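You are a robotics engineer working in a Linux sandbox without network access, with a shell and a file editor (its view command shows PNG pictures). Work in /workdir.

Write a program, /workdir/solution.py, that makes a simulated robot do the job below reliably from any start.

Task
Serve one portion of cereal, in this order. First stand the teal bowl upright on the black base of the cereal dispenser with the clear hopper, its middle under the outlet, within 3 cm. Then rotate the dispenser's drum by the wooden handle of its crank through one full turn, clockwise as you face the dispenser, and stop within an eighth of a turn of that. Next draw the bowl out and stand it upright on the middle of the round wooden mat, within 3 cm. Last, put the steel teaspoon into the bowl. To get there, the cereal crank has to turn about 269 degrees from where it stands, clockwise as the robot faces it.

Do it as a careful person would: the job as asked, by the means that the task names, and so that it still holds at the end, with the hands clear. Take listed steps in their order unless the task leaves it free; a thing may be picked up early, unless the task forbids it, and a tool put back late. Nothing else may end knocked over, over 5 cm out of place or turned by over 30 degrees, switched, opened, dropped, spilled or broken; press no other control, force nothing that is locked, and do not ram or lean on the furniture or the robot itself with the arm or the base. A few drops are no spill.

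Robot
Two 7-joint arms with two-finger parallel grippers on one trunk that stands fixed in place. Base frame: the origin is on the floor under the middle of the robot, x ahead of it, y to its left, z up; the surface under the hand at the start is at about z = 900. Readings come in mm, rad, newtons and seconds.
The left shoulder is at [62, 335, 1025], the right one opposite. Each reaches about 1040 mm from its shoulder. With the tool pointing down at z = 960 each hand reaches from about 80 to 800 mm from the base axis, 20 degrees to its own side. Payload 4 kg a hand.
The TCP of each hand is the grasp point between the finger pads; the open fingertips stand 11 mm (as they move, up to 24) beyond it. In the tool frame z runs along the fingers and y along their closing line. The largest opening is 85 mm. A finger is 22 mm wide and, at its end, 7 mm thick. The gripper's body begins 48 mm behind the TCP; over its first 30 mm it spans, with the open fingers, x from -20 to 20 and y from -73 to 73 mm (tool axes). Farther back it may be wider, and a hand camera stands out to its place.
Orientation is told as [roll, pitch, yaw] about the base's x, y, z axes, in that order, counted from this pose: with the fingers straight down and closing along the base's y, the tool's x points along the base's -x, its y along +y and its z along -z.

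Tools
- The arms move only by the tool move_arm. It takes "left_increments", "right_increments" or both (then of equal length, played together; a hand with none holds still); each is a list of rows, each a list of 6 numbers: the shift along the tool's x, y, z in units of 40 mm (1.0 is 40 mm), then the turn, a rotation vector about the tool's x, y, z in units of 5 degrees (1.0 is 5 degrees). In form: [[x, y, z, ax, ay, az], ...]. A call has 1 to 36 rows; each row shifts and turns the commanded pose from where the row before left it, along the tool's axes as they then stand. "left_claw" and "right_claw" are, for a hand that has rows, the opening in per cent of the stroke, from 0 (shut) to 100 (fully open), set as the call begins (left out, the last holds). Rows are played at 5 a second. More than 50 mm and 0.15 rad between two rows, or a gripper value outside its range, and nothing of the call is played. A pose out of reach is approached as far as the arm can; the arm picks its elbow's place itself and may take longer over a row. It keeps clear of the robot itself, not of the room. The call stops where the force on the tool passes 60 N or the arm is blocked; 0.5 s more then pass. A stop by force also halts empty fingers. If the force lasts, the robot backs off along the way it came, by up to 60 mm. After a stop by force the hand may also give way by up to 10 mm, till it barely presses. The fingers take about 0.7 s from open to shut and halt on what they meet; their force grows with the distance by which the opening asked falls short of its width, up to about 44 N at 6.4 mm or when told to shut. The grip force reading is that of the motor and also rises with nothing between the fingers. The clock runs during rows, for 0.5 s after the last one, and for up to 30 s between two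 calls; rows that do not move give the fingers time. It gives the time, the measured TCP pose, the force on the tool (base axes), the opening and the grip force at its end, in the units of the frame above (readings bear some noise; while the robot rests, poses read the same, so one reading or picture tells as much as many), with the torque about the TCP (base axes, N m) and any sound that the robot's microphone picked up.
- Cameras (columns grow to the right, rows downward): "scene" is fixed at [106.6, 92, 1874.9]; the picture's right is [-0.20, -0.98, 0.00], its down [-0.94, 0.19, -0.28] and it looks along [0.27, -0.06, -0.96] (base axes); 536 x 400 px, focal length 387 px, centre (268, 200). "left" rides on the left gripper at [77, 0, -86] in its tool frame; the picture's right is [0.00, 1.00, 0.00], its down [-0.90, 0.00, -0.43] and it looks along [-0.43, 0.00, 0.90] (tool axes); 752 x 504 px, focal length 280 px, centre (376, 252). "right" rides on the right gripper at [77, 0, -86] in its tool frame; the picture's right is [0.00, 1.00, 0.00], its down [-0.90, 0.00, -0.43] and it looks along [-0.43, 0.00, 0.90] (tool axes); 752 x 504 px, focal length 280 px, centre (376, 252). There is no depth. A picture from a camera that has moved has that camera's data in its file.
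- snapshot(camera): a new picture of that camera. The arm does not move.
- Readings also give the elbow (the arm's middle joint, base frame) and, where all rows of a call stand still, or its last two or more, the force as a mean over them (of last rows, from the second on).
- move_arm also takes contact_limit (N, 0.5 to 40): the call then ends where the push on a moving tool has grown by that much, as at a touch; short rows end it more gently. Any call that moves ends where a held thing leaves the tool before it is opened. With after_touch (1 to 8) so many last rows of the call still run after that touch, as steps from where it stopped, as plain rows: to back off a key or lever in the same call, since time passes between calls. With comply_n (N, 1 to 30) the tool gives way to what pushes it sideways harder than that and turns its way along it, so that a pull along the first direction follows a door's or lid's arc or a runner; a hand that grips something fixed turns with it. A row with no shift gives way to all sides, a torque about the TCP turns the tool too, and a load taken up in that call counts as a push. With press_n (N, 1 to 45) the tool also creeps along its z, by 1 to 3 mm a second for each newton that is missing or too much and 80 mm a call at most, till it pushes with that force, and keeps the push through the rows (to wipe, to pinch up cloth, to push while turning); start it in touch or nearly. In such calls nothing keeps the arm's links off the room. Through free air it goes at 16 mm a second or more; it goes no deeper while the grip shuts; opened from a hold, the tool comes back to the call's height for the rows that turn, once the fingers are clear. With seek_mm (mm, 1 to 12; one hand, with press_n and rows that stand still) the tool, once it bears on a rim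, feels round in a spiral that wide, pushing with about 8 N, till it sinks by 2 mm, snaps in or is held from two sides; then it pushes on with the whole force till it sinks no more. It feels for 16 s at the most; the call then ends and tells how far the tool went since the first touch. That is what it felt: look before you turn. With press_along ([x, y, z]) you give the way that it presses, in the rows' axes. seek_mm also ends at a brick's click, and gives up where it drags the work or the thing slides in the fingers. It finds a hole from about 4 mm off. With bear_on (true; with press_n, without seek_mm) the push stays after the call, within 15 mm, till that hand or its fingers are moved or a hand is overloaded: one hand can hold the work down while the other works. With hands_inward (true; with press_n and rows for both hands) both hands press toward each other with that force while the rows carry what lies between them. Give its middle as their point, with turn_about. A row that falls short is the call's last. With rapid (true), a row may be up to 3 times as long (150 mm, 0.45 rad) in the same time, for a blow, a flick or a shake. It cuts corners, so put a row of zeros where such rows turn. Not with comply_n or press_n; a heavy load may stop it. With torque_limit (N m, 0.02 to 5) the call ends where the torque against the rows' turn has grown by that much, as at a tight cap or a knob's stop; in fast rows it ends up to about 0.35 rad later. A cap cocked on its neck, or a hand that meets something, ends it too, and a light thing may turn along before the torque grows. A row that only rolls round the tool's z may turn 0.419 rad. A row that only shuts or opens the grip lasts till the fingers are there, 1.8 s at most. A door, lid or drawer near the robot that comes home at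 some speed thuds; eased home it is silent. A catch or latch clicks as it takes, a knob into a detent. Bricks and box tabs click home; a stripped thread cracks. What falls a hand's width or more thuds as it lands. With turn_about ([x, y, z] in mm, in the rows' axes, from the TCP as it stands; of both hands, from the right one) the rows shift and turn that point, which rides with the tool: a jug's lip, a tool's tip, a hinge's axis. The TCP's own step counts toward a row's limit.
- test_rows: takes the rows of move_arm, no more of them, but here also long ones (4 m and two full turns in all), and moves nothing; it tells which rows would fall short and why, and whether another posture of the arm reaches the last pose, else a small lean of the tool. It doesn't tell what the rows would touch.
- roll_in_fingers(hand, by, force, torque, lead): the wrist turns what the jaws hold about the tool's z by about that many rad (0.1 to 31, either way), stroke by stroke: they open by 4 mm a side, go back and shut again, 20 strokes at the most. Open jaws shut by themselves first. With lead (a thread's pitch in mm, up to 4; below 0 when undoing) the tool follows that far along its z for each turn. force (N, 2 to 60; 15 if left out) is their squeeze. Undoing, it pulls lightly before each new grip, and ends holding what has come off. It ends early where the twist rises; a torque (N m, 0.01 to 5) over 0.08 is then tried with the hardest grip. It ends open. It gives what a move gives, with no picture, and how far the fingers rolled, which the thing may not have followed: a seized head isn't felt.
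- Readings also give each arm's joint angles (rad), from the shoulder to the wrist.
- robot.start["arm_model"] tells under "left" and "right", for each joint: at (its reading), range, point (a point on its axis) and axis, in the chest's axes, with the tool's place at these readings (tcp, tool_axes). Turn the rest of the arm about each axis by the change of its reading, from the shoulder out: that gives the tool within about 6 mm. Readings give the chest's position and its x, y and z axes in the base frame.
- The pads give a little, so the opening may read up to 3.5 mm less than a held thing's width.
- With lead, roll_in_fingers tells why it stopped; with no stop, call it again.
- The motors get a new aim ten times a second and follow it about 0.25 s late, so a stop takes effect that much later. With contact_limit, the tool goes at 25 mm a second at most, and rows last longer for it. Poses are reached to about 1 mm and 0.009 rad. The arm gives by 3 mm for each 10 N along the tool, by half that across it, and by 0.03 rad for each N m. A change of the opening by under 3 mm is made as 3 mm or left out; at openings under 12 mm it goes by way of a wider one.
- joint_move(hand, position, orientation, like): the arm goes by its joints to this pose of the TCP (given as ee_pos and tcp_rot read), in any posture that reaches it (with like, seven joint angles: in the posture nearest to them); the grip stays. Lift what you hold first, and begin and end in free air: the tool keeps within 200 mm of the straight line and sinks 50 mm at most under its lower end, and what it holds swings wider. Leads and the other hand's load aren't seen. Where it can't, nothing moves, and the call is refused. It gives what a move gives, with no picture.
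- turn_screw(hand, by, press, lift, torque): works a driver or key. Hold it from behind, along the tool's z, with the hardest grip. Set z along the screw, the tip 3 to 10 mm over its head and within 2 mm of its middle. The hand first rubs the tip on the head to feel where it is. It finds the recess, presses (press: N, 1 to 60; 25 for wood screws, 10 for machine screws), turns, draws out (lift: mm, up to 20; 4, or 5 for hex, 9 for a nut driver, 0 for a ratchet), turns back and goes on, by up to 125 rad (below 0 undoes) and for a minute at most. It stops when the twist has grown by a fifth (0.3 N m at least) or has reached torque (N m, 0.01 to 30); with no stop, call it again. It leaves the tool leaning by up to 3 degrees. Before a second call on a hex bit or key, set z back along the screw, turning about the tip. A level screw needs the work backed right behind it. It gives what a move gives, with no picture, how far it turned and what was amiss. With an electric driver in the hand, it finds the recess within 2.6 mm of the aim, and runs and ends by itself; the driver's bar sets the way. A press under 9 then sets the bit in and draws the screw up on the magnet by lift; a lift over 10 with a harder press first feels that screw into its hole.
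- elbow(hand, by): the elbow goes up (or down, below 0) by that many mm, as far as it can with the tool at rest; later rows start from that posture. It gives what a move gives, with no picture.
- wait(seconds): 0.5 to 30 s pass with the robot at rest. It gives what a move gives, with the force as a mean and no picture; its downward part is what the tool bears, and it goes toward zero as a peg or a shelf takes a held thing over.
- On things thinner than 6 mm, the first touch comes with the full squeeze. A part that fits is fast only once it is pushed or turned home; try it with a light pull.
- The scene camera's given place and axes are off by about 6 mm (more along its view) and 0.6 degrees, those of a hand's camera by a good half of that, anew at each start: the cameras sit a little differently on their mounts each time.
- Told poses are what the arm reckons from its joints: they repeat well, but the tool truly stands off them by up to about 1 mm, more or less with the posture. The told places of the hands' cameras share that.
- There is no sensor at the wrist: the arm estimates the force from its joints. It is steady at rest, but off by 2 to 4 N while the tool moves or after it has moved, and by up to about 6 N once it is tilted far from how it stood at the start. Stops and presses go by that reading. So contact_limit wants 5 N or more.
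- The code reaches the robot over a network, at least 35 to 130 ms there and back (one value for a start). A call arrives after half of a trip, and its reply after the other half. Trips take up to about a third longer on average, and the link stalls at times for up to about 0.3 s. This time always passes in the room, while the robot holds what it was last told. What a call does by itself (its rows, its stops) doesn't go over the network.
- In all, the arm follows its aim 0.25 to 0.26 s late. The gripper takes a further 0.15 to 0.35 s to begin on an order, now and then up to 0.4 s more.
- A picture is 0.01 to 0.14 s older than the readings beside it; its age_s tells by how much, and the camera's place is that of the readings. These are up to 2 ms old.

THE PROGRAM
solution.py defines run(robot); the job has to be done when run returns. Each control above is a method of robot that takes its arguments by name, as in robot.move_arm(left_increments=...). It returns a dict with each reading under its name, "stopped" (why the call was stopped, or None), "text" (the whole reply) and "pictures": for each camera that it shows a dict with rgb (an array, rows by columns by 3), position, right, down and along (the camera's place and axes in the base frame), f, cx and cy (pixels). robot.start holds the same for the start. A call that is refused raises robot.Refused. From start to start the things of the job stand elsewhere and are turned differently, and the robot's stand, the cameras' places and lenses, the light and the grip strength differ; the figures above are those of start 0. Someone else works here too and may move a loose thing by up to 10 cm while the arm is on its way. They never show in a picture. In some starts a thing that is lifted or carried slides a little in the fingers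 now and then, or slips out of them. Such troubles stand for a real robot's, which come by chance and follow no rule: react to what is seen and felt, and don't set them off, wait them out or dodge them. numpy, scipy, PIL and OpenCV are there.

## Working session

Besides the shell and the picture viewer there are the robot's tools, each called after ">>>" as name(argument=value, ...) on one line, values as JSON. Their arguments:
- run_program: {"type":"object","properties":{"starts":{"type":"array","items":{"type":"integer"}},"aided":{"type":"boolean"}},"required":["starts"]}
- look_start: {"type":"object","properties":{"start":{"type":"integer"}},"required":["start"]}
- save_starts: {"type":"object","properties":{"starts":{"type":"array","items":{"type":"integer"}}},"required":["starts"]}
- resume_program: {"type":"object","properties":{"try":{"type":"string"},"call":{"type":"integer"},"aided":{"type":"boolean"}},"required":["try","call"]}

Start 0 reads:
t: 0.0
left_ee_pos: [329.5, 181.0, 1234.8]
left_tcp_rot: [0.0, 0.0, 0.0]
left_ft_force: [0.0, 0.0, 0.0]
left_moment: [0.0, 0.0, 0.0]
left_finger_gap: 85.2
left_grip_force: 0.0
left_joint angles: [0.454, 0.024, -0.049, 1.227, 0.002, 1.89, 2.639]
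left_elbow: [70.9, 330.0, 1445.2]
right_ee_pos: [359.8, -109.9, 1174.2]
right_tcp_rot: [0.0, 0.0, 0.0]
right_ft_force: [0.0, 0.0, 0.0]
right_moment: [0.0, 0.0, 0.0]
right_finger_gap: 85.2
right_grip_force: 0.0
right_joint angles: [0.618, 0.145, -0.014, 1.292, 0.002, 1.705, 2.51]
right_elbow: [112.0, -299.0, 1440.9]
chest position: [0.2, -0.1, 1024.8]
chest axes: [[1.0, 0.0, 0.0], [0.0, 1.0, 0.0], [0.0, 0.0, 1.0]]
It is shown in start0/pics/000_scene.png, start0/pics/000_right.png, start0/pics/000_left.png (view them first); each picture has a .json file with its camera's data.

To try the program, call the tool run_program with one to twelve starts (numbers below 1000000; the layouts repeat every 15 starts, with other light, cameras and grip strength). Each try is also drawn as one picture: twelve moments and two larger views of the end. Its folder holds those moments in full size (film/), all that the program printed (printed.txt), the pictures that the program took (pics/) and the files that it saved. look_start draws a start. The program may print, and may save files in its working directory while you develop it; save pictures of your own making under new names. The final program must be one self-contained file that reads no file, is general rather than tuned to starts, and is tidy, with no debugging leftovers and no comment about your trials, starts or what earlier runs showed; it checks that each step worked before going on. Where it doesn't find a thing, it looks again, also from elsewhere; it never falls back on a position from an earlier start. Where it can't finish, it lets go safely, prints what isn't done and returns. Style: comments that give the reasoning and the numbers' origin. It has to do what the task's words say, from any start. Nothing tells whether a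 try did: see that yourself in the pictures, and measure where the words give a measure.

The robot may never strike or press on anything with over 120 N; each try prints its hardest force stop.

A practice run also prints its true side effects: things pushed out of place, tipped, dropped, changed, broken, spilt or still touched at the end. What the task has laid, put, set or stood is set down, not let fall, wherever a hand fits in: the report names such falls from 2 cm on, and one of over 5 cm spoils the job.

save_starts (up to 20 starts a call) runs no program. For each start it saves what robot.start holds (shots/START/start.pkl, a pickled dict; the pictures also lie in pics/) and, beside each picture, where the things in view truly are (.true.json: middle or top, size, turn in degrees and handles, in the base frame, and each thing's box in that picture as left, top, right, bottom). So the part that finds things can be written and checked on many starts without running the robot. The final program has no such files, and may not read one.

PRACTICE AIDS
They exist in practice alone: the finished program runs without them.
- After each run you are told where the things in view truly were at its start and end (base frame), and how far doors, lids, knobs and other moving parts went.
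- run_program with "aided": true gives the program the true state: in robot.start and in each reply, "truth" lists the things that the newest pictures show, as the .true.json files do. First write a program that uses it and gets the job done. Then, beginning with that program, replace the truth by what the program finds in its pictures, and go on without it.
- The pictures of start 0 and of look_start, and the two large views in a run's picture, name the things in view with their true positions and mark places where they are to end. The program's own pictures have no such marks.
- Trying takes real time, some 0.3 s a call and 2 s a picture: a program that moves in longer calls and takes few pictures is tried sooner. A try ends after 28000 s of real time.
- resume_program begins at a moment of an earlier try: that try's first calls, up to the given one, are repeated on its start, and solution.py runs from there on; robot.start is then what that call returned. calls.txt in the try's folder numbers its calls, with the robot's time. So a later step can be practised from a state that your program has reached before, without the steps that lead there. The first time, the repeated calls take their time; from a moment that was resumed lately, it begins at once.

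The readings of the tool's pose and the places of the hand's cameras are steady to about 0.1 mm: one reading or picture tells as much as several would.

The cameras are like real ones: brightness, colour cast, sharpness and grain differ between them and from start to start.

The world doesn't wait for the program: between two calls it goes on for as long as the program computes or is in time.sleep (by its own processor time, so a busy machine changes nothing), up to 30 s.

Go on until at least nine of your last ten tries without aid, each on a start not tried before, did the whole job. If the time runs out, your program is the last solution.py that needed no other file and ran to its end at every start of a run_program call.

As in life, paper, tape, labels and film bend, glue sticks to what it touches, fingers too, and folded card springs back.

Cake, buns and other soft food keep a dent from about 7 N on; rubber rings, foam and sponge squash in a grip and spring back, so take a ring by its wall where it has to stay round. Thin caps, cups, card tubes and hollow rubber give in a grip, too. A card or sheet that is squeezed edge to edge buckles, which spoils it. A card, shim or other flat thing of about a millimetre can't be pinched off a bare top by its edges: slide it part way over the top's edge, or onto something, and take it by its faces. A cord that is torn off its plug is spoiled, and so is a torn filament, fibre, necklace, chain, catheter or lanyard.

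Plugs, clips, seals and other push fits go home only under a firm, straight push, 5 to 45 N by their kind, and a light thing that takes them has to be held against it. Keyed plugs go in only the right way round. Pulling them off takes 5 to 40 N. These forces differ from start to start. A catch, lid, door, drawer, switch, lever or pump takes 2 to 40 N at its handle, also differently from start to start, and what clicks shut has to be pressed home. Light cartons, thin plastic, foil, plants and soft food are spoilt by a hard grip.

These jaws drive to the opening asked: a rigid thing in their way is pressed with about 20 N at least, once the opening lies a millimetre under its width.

```bash
cd /workdir; ls -laR . | head -50; cat start0/pics/*.json; nproc; free -g; python3 -c "import cv2, scipy, numpy; print(cv2.__version__, scipy.__version__, numpy.__version__)"; pip list 2>/dev/null
```

```text
.:
total 16
drwxr-xr-x  4 agent agent 4096 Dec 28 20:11 .
drwxr-xr-x 22 root  root  4096 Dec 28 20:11 ..
drwxr-xr-x  2 agent agent 4096 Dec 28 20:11 pics
drwxr-xr-x  3 agent agent 4096 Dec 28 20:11 start0

./pics:
total 8
drwxr-xr-x 2 agent agent 4096 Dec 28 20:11 .
drwxr-xr-x 4 agent agent 4096 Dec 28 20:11 ..

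./start0:
total 12
drwxr-xr-x 3 agent agent 4096 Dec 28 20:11 .
drwxr-xr-x 4 agent agent 4096 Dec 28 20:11 ..
drwxr-xr-x 2 agent agent 4096 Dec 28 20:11 pics

./start0/pics:
total 1744
drwxr-xr-x 2 agent agent   4096 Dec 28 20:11 .
drwxr-xr-x 3 agent agent   4096 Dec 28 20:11 ..
-rw-r--r-- 1 agent agent    192 Jan  1  1970 000_left.json
-rw-r--r-- 1 agent agent 692632 Jan  1  1970 000_left.png
-rw-r--r-- 1 agent agent    195 Jan  1  1970 000_right.json
-rw-r--r-- 1 agent agent 668590 Jan  1  1970 000_right.png
-rw-r--r-- 1 agent agent    196 Jan  1  1970 000_scene.json
-rw-r--r-- 1 agent agent 393392 Jan  1  1970 000_scene.png
{"position": [252.7, 181.0, 1320.7], "right": [0.0029, 1.0, 0.001], "down": [0.9029, -0.0031, 0.4299], "along": [0.4299, -0.0004, -0.9029], "f": 280.3, "cx": 376.0, "cy": 252.0, "age_s": 0.04}{"position": [282.8, -110.9, 1260.1], "right": [0.0024, 1.0, 0.0009], "down": [0.9026, -0.0026, 0.4305], "along": [0.4305, -0.0002, -0.9026], "f": 280.3, "cx": 376.0, "cy": 252.0, "age_s": 0.032}{"position": [106.6, 92.0, 1874.9], "right": [-0.2023, -0.9793, 0.0], "down": [-0.9409, 0.1944, -0.2773], "along": [0.2715, -0.0561, -0.9608], "f": 386.9, "cx": 268.0, "cy": 200.0, "age_s": 0.091}2
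               total        used        free      shared  buff/cache   available
Mem:               3           0           3           0           0           3
Swap:              0           0           0
4.12.0 1.16.1 2.3.5
```

View /workdir/start0/pics/000_scene.png

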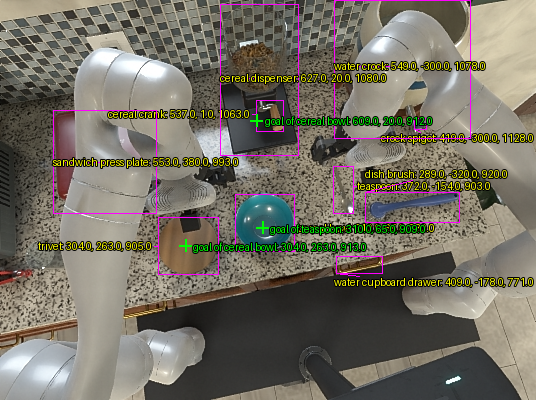

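View /workdir/start0/pics/000_right.png

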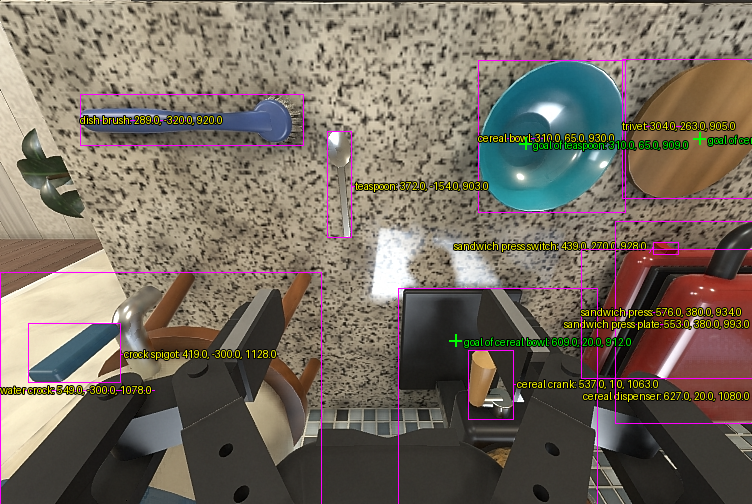

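View /workdir/start0/pics/000_left.png

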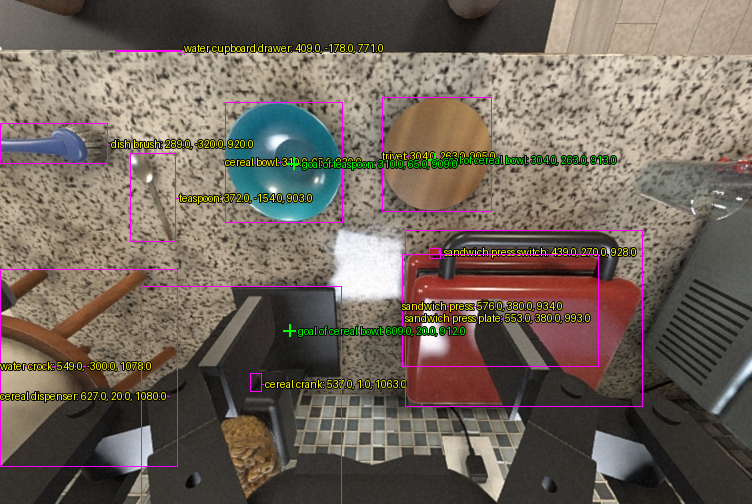

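>>> save_starts(starts=[0,1,2,3,4,5,6,7,8,9,10,11,12,13,14])

```text
shots/0: start.pkl, pics/000_scene.true.json, pics/000_right.true.json, pics/000_left.true.json
shots/1: start.pkl, pics/000_scene.true.json, pics/000_right.true.json, pics/000_left.true.json
shots/2: start.pkl, pics/000_scene.true.json, pics/000_right.true.json, pics/000_left.true.json
shots/3: start.pkl, pics/000_scene.true.json, pics/000_right.true.json, pics/000_left.true.json
shots/4: start.pkl, pics/000_scene.true.json, pics/000_right.true.json, pics/000_left.true.json
shots/5: start.pkl, pics/000_scene.true.json, pics/000_right.true.json, pics/000_left.true.json
shots/6: start.pkl, pics/000_scene.true.json, pics/000_right.true.json, pics/000_left.true.json
shots/7: start.pkl, pics/000_scene.true.json, pics/000_right.true.json, pics/000_left.true.json
shots/8: start.pkl, pics/000_scene.true.json, pics/000_right.true.json, pics/000_left.true.json
shots/9: start.pkl, pics/000_scene.true.json, pics/000_right.true.json, pics/000_left.true.json
shots/10: start.pkl, pics/000_scene.true.json, pics/000_right.true.json, pics/000_left.true.json
shots/11: start.pkl, pics/000_scene.true.json, pics/000_right.true.json, pics/000_left.true.json
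shots/12: start.pkl, pics/000_scene.true.json, pics/000_right.true.json, pics/000_left.true.json
shots/13: start.pkl, pics/000_scene.true.json, pics/000_right.true.json, pics/000_left.true.json
shots/14: start.pkl, pics/000_scene.true.json, pics/000_right.true.json, pics/000_left.true.json
```

```bash
cd /workdir; ls shots/0 shots/0/pics; cat shots/0/pics/000_scene.true.json; echo; python3 -c "
import pickle
d=pickle.load(open('shots/0/start.pkl','rb'))
for k,v in d.items():
    if k=='pictures':
        for c,p in v.items(): print(c,{a:(b.shape if hasattr(b,'shape') and a=='rgb' else b) for a,b in p.items()})
    else: print(k,':',v)
"
```

```text
shots/0:
pics
start.pkl

shots/0/pics:
000_left.json
000_left.png
000_left.true.json
000_right.json
000_right.png
000_right.true.json
000_scene.json
000_scene.png
000_scene.true.json
{"time_s": 0.0, "things": [{"name": "cereal bowl", "centre": [310.0, 65.0, 930.0], "size": [144.0, 144.0, 59.0], "yaw": 164.0, "tilt": 0, "foot_top_z": [900.0, 959.0], "box": [235, 194, 294, 251]}, {"name": "spot under the cereal dispenser", "top": [609.0, 20.0, 912.0], "size": [30.0, 30.0], "yaw": -90.0}, {"name": "cereal crank", "centre": [537.0, 1.0, 1063.0], "handles": [[521.0, -6.0, 1062.0]], "moves": "turns", "axis": [1.0, 0.0, 0.0], "pivot": [569.0, 20.0, 1063.0], "now": 91.2, "shut_open": [0.0, 360.0], "box": [256, 100, 283, 131]}, {"name": "trivet", "centre": [304.0, 263.0, 905.0], "size": [150.0, 150.0, 10.0], "yaw": -12.0, "tilt": 0, "foot_top_z": [900.0, 910.0], "box": [158, 217, 218, 274]}, {"name": "teaspoon", "centre": [372.0, -154.0, 903.0], "size": [128.0, 26.0, 6.0], "yaw": -178.0, "tilt": 0, "foot_top_z": [900.0, 906.0], "box": [333, 166, 353, 213]}, {"name": "crock spigot", "centre": [419.0, -300.0, 1128.0], "handles": [[419.0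, -300.0, 1138.0]], "moves": "turns", "axis": [0.0, -1.0, 0.0], "pivot": [420.0, -300.0, 1107.0], "now": 0.0, "shut_open": [0.0, 70.0], "box": [414, 118, 426, 129]}, {"name": "water crock", "centre": [549.0, -300.0, 1078.0], "size": [220.0, 282.0, 363.0], "yaw": -90.0, "tilt": 0, "foot_top_z": [897.0, 1260.0], "box": [334, 0, 470, 138]}, {"name": "dish brush", "centre": [289.0, -320.0, 920.0], "size": [250.0, 50.0, 39.0], "yaw": 90.0, "tilt": 0, "foot_top_z": [900.0, 939.0], "handles": [[290.0, -385.0, 913.0]], "box": [365, 192, 459, 222]}, {"name": "sandwich press switch", "centre": [439.0, 270.0, 928.0], "handles": [[437.0, 270.0, 921.0]], "moves": "turns", "axis": [0.0, -1.0, 0.0], "pivot": [441.0, 270.0, 928.0], "now": -7.0, "shut_open": [-7.0, 7.0]}, {"name": "cereal dispenser", "centre": [627.0, 20.0, 1080.0], "size": [180.0, 215.0, 360.0], "yaw": -90.0, "tilt": 0, "foot_top_z": [900.0, 1260.0], "box": [220, 4, 298, 155]}, {"name": "sandwich press plate", "centre": [553.0, 380.0, 993.0], "handles": [[393.0, 380.0, 985.0]], "moves": "turns", "axis": [0.0, 1.0, 0.0], "pivot": [694.0, 380.0, 971.0], "now": -0.0, "shut_open": [0.0, 100.0], "box": [53, 110, 156, 213]}, {"name": "water cupboard drawer", "centre": [409.0, -178.0, 771.0], "handles": [[165.0, -178.0, 790.0]], "moves": "slides", "axis": [-1.0, 0.0, 0.0], "now": 0.0, "shut_open": [0.0, 406.0], "box": [336, 256, 382, 273]}, {"name": "sandwich press", "centre": [576.0, 380.0, 934.0], "size": [300.0, 263.0, 67.0], "yaw": -90.0, "tilt": 0, "foot_top_z": [900.0, 967.0]}]}
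stopped : None
text : t: 0.0
left_ee_pos: [329.5, 181.0, 1234.8]
left_tcp_rot: [0.0, 0.0, 0.0]
left_ft_force: [0.0, 0.0, 0.0]
left_moment: [0.0, 0.0, 0.0]
left_finger_gap: 85.2
left_grip_force: 0.0
left_joint angles: [0.454, 0.024, -0.049, 1.227, 0.002, 1.89, 2.639]
left_elbow: [70.9, 330.0, 1445.2]
right_ee_pos: [359.8, -109.9, 1174.2]
right_tcp_rot: [0.0, 0.0, 0.0]
right_ft_force: [0.0, 0.0, 0.0]
right_moment: [0.0, 0.0, 0.0]
right_finger_gap: 85.2
right_grip_force: 0.0
right_joint angles: [0.618, 0.145, -0.014, 1.292, 0.002, 1.705, 2.51]
right_elbow: [112.0, -299.0, 1440.9]
chest position: [0.2, -0.1, 1024.8]
chest axes: [[1.0, 0.0, 0.0], [0.0, 1.0, 0.0], [0.0, 0.0, 1.0]]
t : 0.0
left_ee_pos : [329.5, 181.0, 1234.8]
left_tcp_rot : [0.0, 0.0, 0.0]
left_ft_force : [0.0, 0.0, 0.0]
left_moment : [0.0, 0.0, 0.0]
left_finger_gap : 85.2
left_grip_force : 0.0
left_joint angles : [0.454, 0.024, -0.049, 1.227, 0.002, 1.89, 2.639]
left_elbow : [70.9, 330.0, 1445.2]
right_ee_pos : [359.8, -109.9, 1174.2]
right_tcp_rot : [0.0, 0.0, 0.0]
right_ft_force : [0.0, 0.0, 0.0]
right_moment : [0.0, 0.0, 0.0]
right_finger_gap : 85.2
right_grip_force : 0.0
right_joint angles : [0.618, 0.145, -0.014, 1.292, 0.002, 1.705, 2.51]
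right_elbow : [112.0, -299.0, 1440.9]
chest position : [0.2, -0.1, 1024.8]
chest axes : [[1.0, 0.0, 0.0], [0.0, 1.0, 0.0], [0.0, 0.0, 1.0]]
scene {'position': array([ 106.6,   92. , 1874.9]), 'right': array([-0.2023, -0.9793,  0.    ]), 'down': array([-0.9409,  0.1944, -0.2773]), 'along': array([ 0.2715, -0.0561, -0.9608]), 'f': 386.9, 'cx': 268.0, 'cy': 200.0, 'age_s': 0.091, 'rgb': (400, 536, 3)}
right {'position': array([ 282.8, -110.9, 1260.1]), 'right': array([2.4e-03, 1.0e+00, 9.0e-04]), 'down': array([ 0.9026, -0.0026,  0.4305]), 'along': array([ 4.305e-01, -2.000e-04, -9.026e-01]), 'f': 280.3, 'cx': 376.0, 'cy': 252.0, 'age_s': 0.032, 'rgb': (504, 752, 3)}
left {'position': array([ 252.7,  181. , 1320.7]), 'right': array([0.0029, 1.    , 0.001 ]), 'down': array([ 0.9029, -0.0031,  0.4299]), 'along': array([ 4.299e-01, -4.000e-04, -9.029e-01]), 'f': 280.3, 'cx': 376.0, 'cy': 252.0, 'age_s': 0.04, 'rgb': (504, 752, 3)}
arm_model : {'left': {'at': [0.45361, 0.02478, -0.04887, 1.22662, 0.00122, 1.89072, 2.63964], 'range': [[-3.05433, 3.05433], [-2.19911, 2.19911], [-3.05433, 3.05433], [0.03491, 2.53073], [-3.05433, 3.05433], [-2.04204, 2.04204], [-3.05433, 3.05433]], 'point': [[60.0, 330.0, -128.4], [62.4, 334.8, 0.0], [69.8, 338.3, 210.3], [71.4, 330.4, 420.6], [241.8, 229.6, 486.1], [329.9, 181.0, 519.4], [329.8, 180.9, 351.9]], 'axis': [[0.0, 0.0, -1.0], [0.4382, 0.8989, 0.0], [0.0222, -0.0108, 0.9997], [0.4816, 0.8764, -0.0012], [0.8323, -0.4569, 0.314], [0.4812, 0.8766, 0.0], [-0.0004, 0.0002, -1.0]], 'slides': [False, False, False, False, False, False, False], 'tcp': [329.7, 180.9, 209.9], 'tool_axes': [[-1.0, 0.0001, 0.0004], [0.0001, 1.0, 0.0002], [-0.0004, 0.0002, -1.0]]}, 'right': {'at': [0.61854, 0.14416, -0.01379, 1.29154, 0.00209, 1.70554, 2.51013], 'range':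 [[-3.05433, 3.05433], [-2.19911, 2.19911], [-3.05433, 3.05433], [0.03491, 2.53073], [-3.05433, 3.05433], [-2.04204, 2.04204], [-3.05433, 3.05433]], 'point': [[60.0, -330.0, -128.4], [63.1, -334.4, 0.0], [91.4, -322.1, 208.2], [112.3, -299.4, 416.4], [275.1, -172.2, 444.5], [359.7, -110.1, 458.8], [359.7, -109.9, 291.3]], 'axis': [[0.0, 0.0, 1.0], [-0.5799, 0.8147, 0.0], [-0.117, -0.0833, -0.9896], [-0.591, 0.8067, 0.002], [-0.7995, -0.5853, -0.1348], [-0.5907, 0.8069, -0.0001], [-0.0004, -0.0002, 1.0]], 'slides': [False, False, False, False, False, False, False], 'tcp': [359.8, -109.9, 149.3], 'tool_axes': [[-1.0, -0.0005, -0.0004], [-0.0005, 1.0, 0.0002], [0.0004, 0.0002, -1.0]]}}
```

```bash
cd /workdir; cat > summ.py <<'E'
import json,pickle,sys
for s in map(int,sys.argv[1:]):
    T={}
    for c in ['scene','left','right']:
        for t in json.load(open(f'shots/{s}/pics/000_{c}.true.json'))['things']:
            T.setdefault(t['name'],t)
    d=pickle.load(open(f'shots/{s}/start.pkl','rb'))
    print('==',s,d['left_ee_pos'],d['right_ee_pos'],d['left_tcp_rot'],d['chest position'],d['pictures']['scene']['position'],d['pictures']['scene']['along'],d['pictures']['scene']['f'],d['pictures']['left']['f'])
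    for n,t in T.items():
        t=dict(t); t.pop('box',None); t.pop('name'); t.pop('tilt',None); t.pop('moves',None); t.pop('shut_open',None)
        print('  ',n,t)
E
python3 summ.py 0 1 2 3 4 5 6 7 8 9 10 11 12 13 14 | grep -E "==|cereal|trivet|teaspoon"
python3 -c "
from PIL import Image
for k in range(2):
    W=Image.new('RGB',(536*3,400*3))
    for i in range(9):
        s=k*9+i
        if s<15: W.paste(Image.open(f'shots/{s}/pics/000_scene.png'),((i%3)*536,(i//3)*400))
    W.save(f'pics/m{k}.png')
"
```

```text
== 0 [329.5, 181.0, 1234.8] [359.8, -109.9, 1174.2] [0.0, 0.0, 0.0] [0.2, -0.1, 1024.8] [ 106.6   92.  1874.9] [ 0.2715 -0.0561 -0.9608] 386.9 280.3
   cereal bowl {'centre': [310.0, 65.0, 930.0], 'size': [144.0, 144.0, 59.0], 'yaw': 164.0, 'foot_top_z': [900.0, 959.0]}
   spot under the cereal dispenser {'top': [609.0, 20.0, 912.0], 'size': [30.0, 30.0], 'yaw': -90.0}
   cereal crank {'centre': [537.0, 1.0, 1063.0], 'handles': [[521.0, -6.0, 1062.0]], 'axis': [1.0, 0.0, 0.0], 'pivot': [569.0, 20.0, 1063.0], 'now': 91.2}
   trivet {'centre': [304.0, 263.0, 905.0], 'size': [150.0, 150.0, 10.0], 'yaw': -12.0, 'foot_top_z': [900.0, 910.0]}
   teaspoon {'centre': [372.0, -154.0, 903.0], 'size': [128.0, 26.0, 6.0], 'yaw': -178.0, 'foot_top_z': [900.0, 906.0]}
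   cereal dispenser {'centre': [627.0, 20.0, 1080.0], 'size': [180.0, 215.0, 360.0], 'yaw': -90.0, 'foot_top_z': [900.0, 1260.0]}
== 1 [366.2, 87.3, 1174.1] [332.1, -176.4, 1212.5] [0.0, 0.0, 0.002] [-0.3, -0.1, 1024.7] [ 115.6  -17.3 1896.1] [ 0.2094  0.0404 -0.977 ] 453.7 280.3
   cereal bowl {'centre': [272.0, 15.0, 930.0], 'size': [144.0, 144.0, 59.0], 'yaw': -175.0, 'foot_top_z': [900.0, 959.0]}
   spot under the cereal dispenser {'top': [560.0, -36.0, 912.0], 'size': [30.0, 30.0], 'yaw': -90.0}
   cereal crank {'centre': [488.0, -54.0, 1063.0], 'handles': [[472.0, -62.0, 1062.0]], 'axis': [1.0, 0.0, 0.0], 'pivot': [520.0, -36.0, 1063.0], 'now': 91.2}
   trivet {'centre': [288.0, 222.0, 905.0], 'size': [150.0, 150.0, 10.0], 'yaw': -119.0, 'foot_top_z': [900.0, 910.0]}
   teaspoon {'centre': [337.0, -135.0, 903.0], 'size': [128.0, 26.0, 6.0], 'yaw': 1.0, 'foot_top_z': [900.0, 906.0]}
   cereal dispenser {'centre': [578.0, -36.0, 1080.0], 'size': [180.0, 215.0, 360.0], 'yaw': -90.0, 'foot_top_z': [900.0, 1260.0]}
== 2 [354.3, 127.9, 1174.1] [393.3, -239.1, 1174.7] [0.0, -0.002, 0.002] [-0.0, -0.1, 1024.7] [ 273.8   89.5 1937.3] [ 0.233  -0.0886 -0.9684] 444.6 280.3
   cereal bowl {'centre': [431.0, 20.0, 930.0], 'size': [144.0, 144.0, 59.0], 'yaw': -113.0, 'foot_top_z': [900.0, 959.0]}
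   spot under the cereal dispenser {'top': [698.0, -80.0, 912.0], 'size': [30.0, 30.0], 'yaw': -90.0}
   cereal crank {'centre': [626.0, -99.0, 1063.0], 'handles': [[610.0, -106.0, 1062.0]], 'axis': [1.0, 0.0, 0.0], 'pivot': [658.0, -80.0, 1063.0], 'now': 91.2}
   trivet {'centre': [406.0, 315.0, 905.0], 'size': [150.0, 150.0, 10.0], 'yaw': 179.0, 'foot_top_z': [900.0, 910.0]}
   teaspoon {'centre': [361.0, -224.0, 903.0], 'size': [128.0, 26.0, 6.0], 'yaw': -14.0, 'foot_top_z': [900.0, 906.0]}
   cereal dispenser {'centre': [716.0, -80.0, 1080.0], 'size': [180.0, 215.0, 360.0], 'yaw': -90.0, 'foot_top_z': [900.0, 1260.0]}
== 3 [366.6, 83.8, 1174.0] [389.3, -244.4, 1174.2] [0.0, 0.0, 0.002] [-0.0, -0.1, 1024.7] [ 563.9  139.9 1905. ] [-0.16   -0.2315 -0.9596] 488.8 280.3
   cereal bowl {'centre': [532.0, -49.0, 930.0], 'size': [144.0, 144.0, 59.0], 'yaw': 93.0, 'foot_top_z': [900.0, 959.0]}
   spot under the cereal dispenser {'top': [742.0, -80.0, 912.0], 'size': [30.0, 30.0], 'yaw': -90.0}
   cereal crank {'centre': [670.0, -99.0, 1063.0], 'handles': [[654.0, -106.0, 1062.0]], 'axis': [1.0, 0.0, 0.0], 'pivot': [702.0, -80.0, 1063.0], 'now': 91.2}
   trivet {'centre': [418.0, 142.0, 905.0], 'size': [150.0, 150.0, 10.0], 'yaw': -64.0, 'foot_top_z': [900.0, 910.0]}
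   teaspoon {'centre': [581.0, -233.0, 903.0], 'size': [128.0, 26.0, 6.0], 'yaw': 160.0, 'foot_top_z': [900.0, 906.0]}
   cereal dispenser {'centre': [760.0, -80.0, 1080.0], 'size': [180.0, 215.0, 360.0], 'yaw': -90.0, 'foot_top_z': [900.0, 1260.0]}
== 4 [358.9, 113.3, 1174.2] [369.2, -273.7, 1174.2] [0.0, 0.0, 0.002] [0.2, -0.0, 1024.8] [ 136.8  -79.2 1939.1] [ 0.346   0.0743 -0.9353] 547.0 280.3
   cereal bowl {'centre': [432.0, -82.0, 930.0], 'size': [144.0, 144.0, 59.0], 'yaw': -3.0, 'foot_top_z': [900.0, 959.0]}
   spot under the cereal dispenser {'top': [710.0, -84.0, 912.0], 'size': [30.0, 30.0], 'yaw': -90.0}
   cereal crank {'centre': [638.0, -103.0, 1063.0], 'handles': [[622.0, -110.0, 1062.0]], 'axis': [1.0, 0.0, 0.0], 'pivot': [670.0, -84.0, 1063.0], 'now': 91.2}
   trivet {'centre': [415.0, 152.0, 905.0], 'size': [150.0, 150.0, 10.0], 'yaw': -125.0, 'foot_top_z': [900.0, 910.0]}
   teaspoon {'centre': [686.0, -251.0, 903.0], 'size': [128.0, 26.0, 6.0], 'yaw': 148.0, 'foot_top_z': [900.0, 906.0]}
   cereal dispenser {'centre': [728.0, -84.0, 1080.0], 'size': [180.0, 215.0, 360.0], 'yaw': -90.0, 'foot_top_z': [900.0, 1260.0]}
== 5 [350.1, 137.8, 1173.9] [341.8, -157.3, 1210.0] [0.0, 0.0, 0.0] [0.1, -0.0, 1024.7] [ -10.3  105.5 1898.8] [ 0.3332 -0.1001 -0.9375] 396.6 280.3
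   cereal bowl {'centre': [285.0, 70.0, 930.0], 'size': [144.0, 144.0, 59.0], 'yaw': -122.0, 'foot_top_z': [900.0, 959.0]}
   spot under the cereal dispenser {'top': [597.0, -80.0, 912.0], 'size': [30.0, 30.0], 'yaw': -90.0}
   cereal crank {'centre': [525.0, -99.0, 1063.0], 'handles': [[509.0, -106.0, 1062.0]], 'axis': [1.0, 0.0, 0.0], 'pivot': [557.0, -80.0, 1063.0], 'now': 91.2}
   trivet {'centre': [281.0, 315.0, 905.0], 'size': [150.0, 150.0, 10.0], 'yaw': -67.0, 'foot_top_z': [900.0, 910.0]}
   teaspoon {'centre': [240.0, -193.0, 903.0], 'size': [128.0, 26.0, 6.0], 'yaw': 58.0, 'foot_top_z': [900.0, 906.0]}
   cereal dispenser {'centre': [615.0, -80.0, 1080.0], 'size': [180.0, 215.0, 360.0], 'yaw': -90.0, 'foot_top_z': [900.0, 1260.0]}
== 6 [365.2, 90.7, 1173.7] [312.7, -208.9, 1225.1] [0.0, 0.0, 0.0] [-0.1, 0.0, 1024.7] [ 675.   245.1 1874.7] [-0.1162 -0.3139 -0.9423] 424.4 280.3
   cereal bowl {'centre': [576.0, 21.0, 930.0], 'size': [144.0, 144.0, 59.0], 'yaw': -47.0, 'foot_top_z': [900.0, 959.0]}
   spot under the cereal dispenser {'top': [783.0, -151.0, 912.0], 'size': [30.0, 30.0], 'yaw': -135.0}
   cereal crank {'centre': [719.0, -113.0, 1063.0], 'handles': [[702.0, -107.0, 1062.0]], 'axis': [0.71, -0.71, 0.0], 'pivot': [754.0, -122.0, 1063.0], 'now': 91.2}
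   trivet {'centre': [711.0, 136.0, 905.0], 'size': [150.0, 150.0, 10.0], 'yaw': -39.0, 'foot_top_z': [900.0, 910.0]}
   teaspoon {'centre': [517.0, -137.0, 903.0], 'size': [128.0, 26.0, 6.0], 'yaw': 31.0, 'foot_top_z': [900.0, 906.0]}
== 7 [371.6, 58.2, 1174.1] [399.9, -227.1, 1174.2] [0.0, 0.0, 0.0] [0.1, -0.2, 1024.8] [ 727.4  299.2 2252.1] [-0.2533 -0.2229 -0.9413] 549.5 280.3
   cereal bowl {'centre': [356.0, 48.0, 930.0], 'size': [144.0, 144.0, 59.0], 'yaw': 0.0, 'foot_top_z': [900.0, 959.0]}
   spot under the cereal dispenser {'top': [660.0, -146.0, 912.0], 'size': [30.0, 30.0], 'yaw': -90.0}
   cereal crank {'centre': [588.0, -164.0, 1063.0], 'handles': [[572.0, -172.0, 1062.0]], 'axis': [1.0, 0.0, 0.0], 'pivot': [620.0, -146.0, 1063.0], 'now': 91.2}
   trivet {'centre': [399.0, 274.0, 905.0], 'size': [150.0, 150.0, 10.0], 'yaw': -78.0, 'foot_top_z': [900.0, 910.0]}
   teaspoon {'centre': [328.0, -206.0, 903.0], 'size': [128.0, 26.0, 6.0], 'yaw': 79.0, 'foot_top_z': [900.0, 906.0]}
   cereal dispenser {'centre': [678.0, -146.0, 1080.0], 'size': [180.0, 215.0, 360.0], 'yaw': -90.0, 'foot_top_z': [900.0, 1260.0]}
== 8 [458.6, 32.3, 1174.0] [382.9, -385.6, 1173.7] [0.0, -0.001, 0.002] [0.0, 0.0, 1024.8] [ 228.5 -144.  1952.9] [ 0.1209  0.113  -0.9862] 441.6 280.3
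   cereal bowl {'centre': [343.0, -101.0, 930.0], 'size': [144.0, 144.0, 59.0], 'yaw': -138.0, 'foot_top_z': [900.0, 959.0]}
   spot under the cereal dispenser {'top': [610.0, -158.0, 912.0], 'size': [30.0, 30.0], 'yaw': -90.0}
   cereal crank {'centre': [538.0, -176.0, 1063.0], 'handles': [[522.0, -184.0, 1062.0]], 'axis': [1.0, 0.0, 0.0], 'pivot': [570.0, -158.0, 1063.0], 'now': 91.2}
   trivet {'centre': [314.0, 189.0, 905.0], 'size': [150.0, 150.0, 10.0], 'yaw': 26.0, 'foot_top_z': [900.0, 910.0]}
   teaspoon {'centre': [397.0, -269.0, 903.0], 'size': [128.0, 26.0, 6.0], 'yaw': -6.0, 'foot_top_z': [900.0, 906.0]}
   cereal dispenser {'centre': [628.0, -158.0, 1080.0], 'size': [180.0, 215.0, 360.0], 'yaw': -90.0, 'foot_top_z': [900.0, 1260.0]}
== 9 [367.3, 81.5, 1173.9] [354.8, -291.4, 1198.3] [0.0, 0.0, 0.002] [-0.2, -0.0, 1024.8] [ 245.1  169.9 1912.3] [ 0.1374 -0.2571 -0.9566] 389.6 280.3
   cereal bowl {'centre': [387.0, -85.0, 930.0], 'size': [144.0, 144.0, 59.0], 'yaw': -81.0, 'foot_top_z': [900.0, 959.0]}
   spot under the cereal dispenser {'top': [630.0, -80.0, 912.0], 'size': [30.0, 30.0], 'yaw': -90.0}
   cereal crank {'centre': [558.0, -98.0, 1063.0], 'handles': [[542.0, -106.0, 1062.0]], 'axis': [1.0, 0.0, 0.0], 'pivot': [590.0, -80.0, 1063.0], 'now': 91.2}
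   trivet {'centre': [366.0, 224.0, 905.0], 'size': [150.0, 150.0, 10.0], 'yaw': 2.0, 'foot_top_z': [900.0, 910.0]}
   teaspoon {'centre': [417.0, -316.0, 903.0], 'size': [128.0, 26.0, 6.0], 'yaw': 9.0, 'foot_top_z': [900.0, 906.0]}
   cereal dispenser {'centre': [648.0, -80.0, 1080.0], 'size': [180.0, 215.0, 360.0], 'yaw': -90.0, 'foot_top_z': [900.0, 1260.0]}
== 10 [350.8, 134.6, 1203.5] [341.4, -156.8, 1220.0] [0.0, 0.002, -0.001] [0.1, 0.2, 1024.7] [ 513.4  213.6 1928. ] [-0.1299 -0.2339 -0.9636] 549.5 280.3
   cereal bowl {'centre': [374.0, -9.0, 930.0], 'size': [144.0, 144.0, 59.0], 'yaw': -179.0, 'foot_top_z': [900.0, 959.0]}
   spot under the cereal dispenser {'top': [610.0, -73.0, 912.0], 'size': [30.0, 30.0], 'yaw': -90.0}
   cereal crank {'centre': [538.0, -92.0, 1063.0], 'handles': [[522.0, -99.0, 1062.0]], 'axis': [1.0, 0.0, 0.0], 'pivot': [570.0, -73.0, 1063.0], 'now': 91.2}
   trivet {'centre': [336.0, 280.0, 905.0], 'size': [150.0, 150.0, 10.0], 'yaw': 80.0, 'foot_top_z': [900.0, 910.0]}
   teaspoon {'centre': [437.0, -234.0, 903.0], 'size': [128.0, 26.0, 6.0], 'yaw': 36.0, 'foot_top_z': [900.0, 906.0]}
   cereal dispenser {'centre': [628.0, -73.0, 1080.0], 'size': [180.0, 215.0, 360.0], 'yaw': -90.0, 'foot_top_z': [900.0, 1260.0]}
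== 11 [372.0, 56.0, 1174.2] [317.8, -201.9, 1242.5] [0.0, -0.002, 0.0] [0.0, -0.1, 1024.8] [ 707.5   85.1 1864.8] [-0.3238 -0.2138 -0.9217] 475.7 280.3
   cereal bowl {'centre': [501.0, -120.0, 930.0], 'size': [144.0, 144.0, 59.0], 'yaw': -93.0, 'foot_top_z': [900.0, 959.0]}
   spot under the cereal dispenser {'top': [710.0, -158.0, 912.0], 'size': [30.0, 30.0], 'yaw': -90.0}
   cereal crank {'centre': [638.0, -177.0, 1063.0], 'handles': [[622.0, -184.0, 1062.0]], 'axis': [1.0, 0.0, 0.0], 'pivot': [670.0, -158.0, 1063.0], 'now': 91.2}
   trivet {'centre': [421.0, 118.0, 905.0], 'size': [150.0, 150.0, 10.0], 'yaw': -3.0, 'foot_top_z': [900.0, 910.0]}
   teaspoon {'centre': [370.0, -180.0, 903.0], 'size': [128.0, 26.0, 6.0], 'yaw': -89.0, 'foot_top_z': [900.0, 906.0]}
== 12 [372.9, 51.6, 1206.5] [389.3, -379.8, 1173.9] [0.0, -0.002, 0.0] [-0.2, 0.2, 1024.9] [ 569.3  117.9 1908.5] [-0.0981 -0.2312 -0.968 ] 546.3 280.3
   cereal bowl {'centre': [545.0, -147.0, 930.0], 'size': [144.0, 144.0, 59.0], 'yaw': -58.0, 'foot_top_z': [900.0, 959.0]}
   spot under the cereal dispenser {'top': [760.0, -161.0, 912.0], 'size': [30.0, 30.0], 'yaw': -90.0}
   cereal crank {'centre': [688.0, -179.0, 1063.0], 'handles': [[672.0, -187.0, 1062.0]], 'axis': [1.0, 0.0, 0.0], 'pivot': [720.0, -161.0, 1063.0], 'now': 91.2}
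   trivet {'centre': [517.0, 115.0, 905.0], 'size': [150.0, 150.0, 10.0], 'yaw': -127.0, 'foot_top_z': [900.0, 910.0]}
   teaspoon {'centre': [526.0, -328.0, 903.0], 'size': [128.0, 26.0, 6.0], 'yaw': -98.0, 'foot_top_z': [900.0, 906.0]}
== 13 [363.2, 97.7, 1174.1] [405.1, -218.0, 1174.1] [0.0, 0.0, 0.0] [-0.1, 0.1, 1024.8] [ 132.8   64.5 1854.5] [ 0.3162 -0.0948 -0.9439] 385.1 280.3
   cereal bowl {'centre': [388.0, -30.0, 930.0], 'size': [144.0, 144.0, 59.0], 'yaw': 43.0, 'foot_top_z': [900.0, 959.0]}
   spot under the cereal dispenser {'top': [660.0, -20.0, 912.0], 'size': [30.0, 30.0], 'yaw': -90.0}
   cereal crank {'centre': [588.0, -39.0, 1063.0], 'handles': [[572.0, -46.0, 1062.0]], 'axis': [1.0, 0.0, 0.0], 'pivot': [620.0, -20.0, 1063.0], 'now': 91.2}
   trivet {'centre': [378.0, 179.0, 905.0], 'size': [150.0, 150.0, 10.0], 'yaw': 7.0, 'foot_top_z': [900.0, 910.0]}
   teaspoon {'centre': [457.0, -213.0, 903.0], 'size': [128.0, 26.0, 6.0], 'yaw': 107.0, 'foot_top_z': [900.0, 906.0]}
   cereal dispenser {'centre': [678.0, -20.0, 1080.0], 'size': [180.0, 215.0, 360.0], 'yaw': -90.0, 'foot_top_z': [900.0, 1260.0]}
== 14 [350.4, 136.6, 1174.1] [337.0, -166.8, 1173.6] [0.0, 0.0, 0.002] [-0.0, 0.0, 1024.9] [ 495.9  294.8 2314. ] [ 0.0137 -0.2279 -0.9736] 549.5 280.3
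   cereal bowl {'centre': [513.0, 53.0, 930.0], 'size': [144.0, 144.0, 59.0], 'yaw': 83.0, 'foot_top_z': [900.0, 959.0]}
   spot under the cereal dispenser {'top': [760.0, -53.0, 912.0], 'size': [30.0, 30.0], 'yaw': -90.0}
   cereal crank {'centre': [688.0, -71.0, 1063.0], 'handles': [[672.0, -79.0, 1062.0]], 'axis': [1.0, 0.0, 0.0], 'pivot': [720.0, -53.0, 1063.0], 'now': 91.2}
   trivet {'centre': [510.0, 265.0, 905.0], 'size': [150.0, 150.0, 10.0], 'yaw': -175.0, 'foot_top_z': [900.0, 910.0]}
   teaspoon {'centre': [530.0, -407.0, 903.0], 'size': [128.0, 26.0, 6.0], 'yaw': 107.0, 'foot_top_z': [900.0, 906.0]}
```

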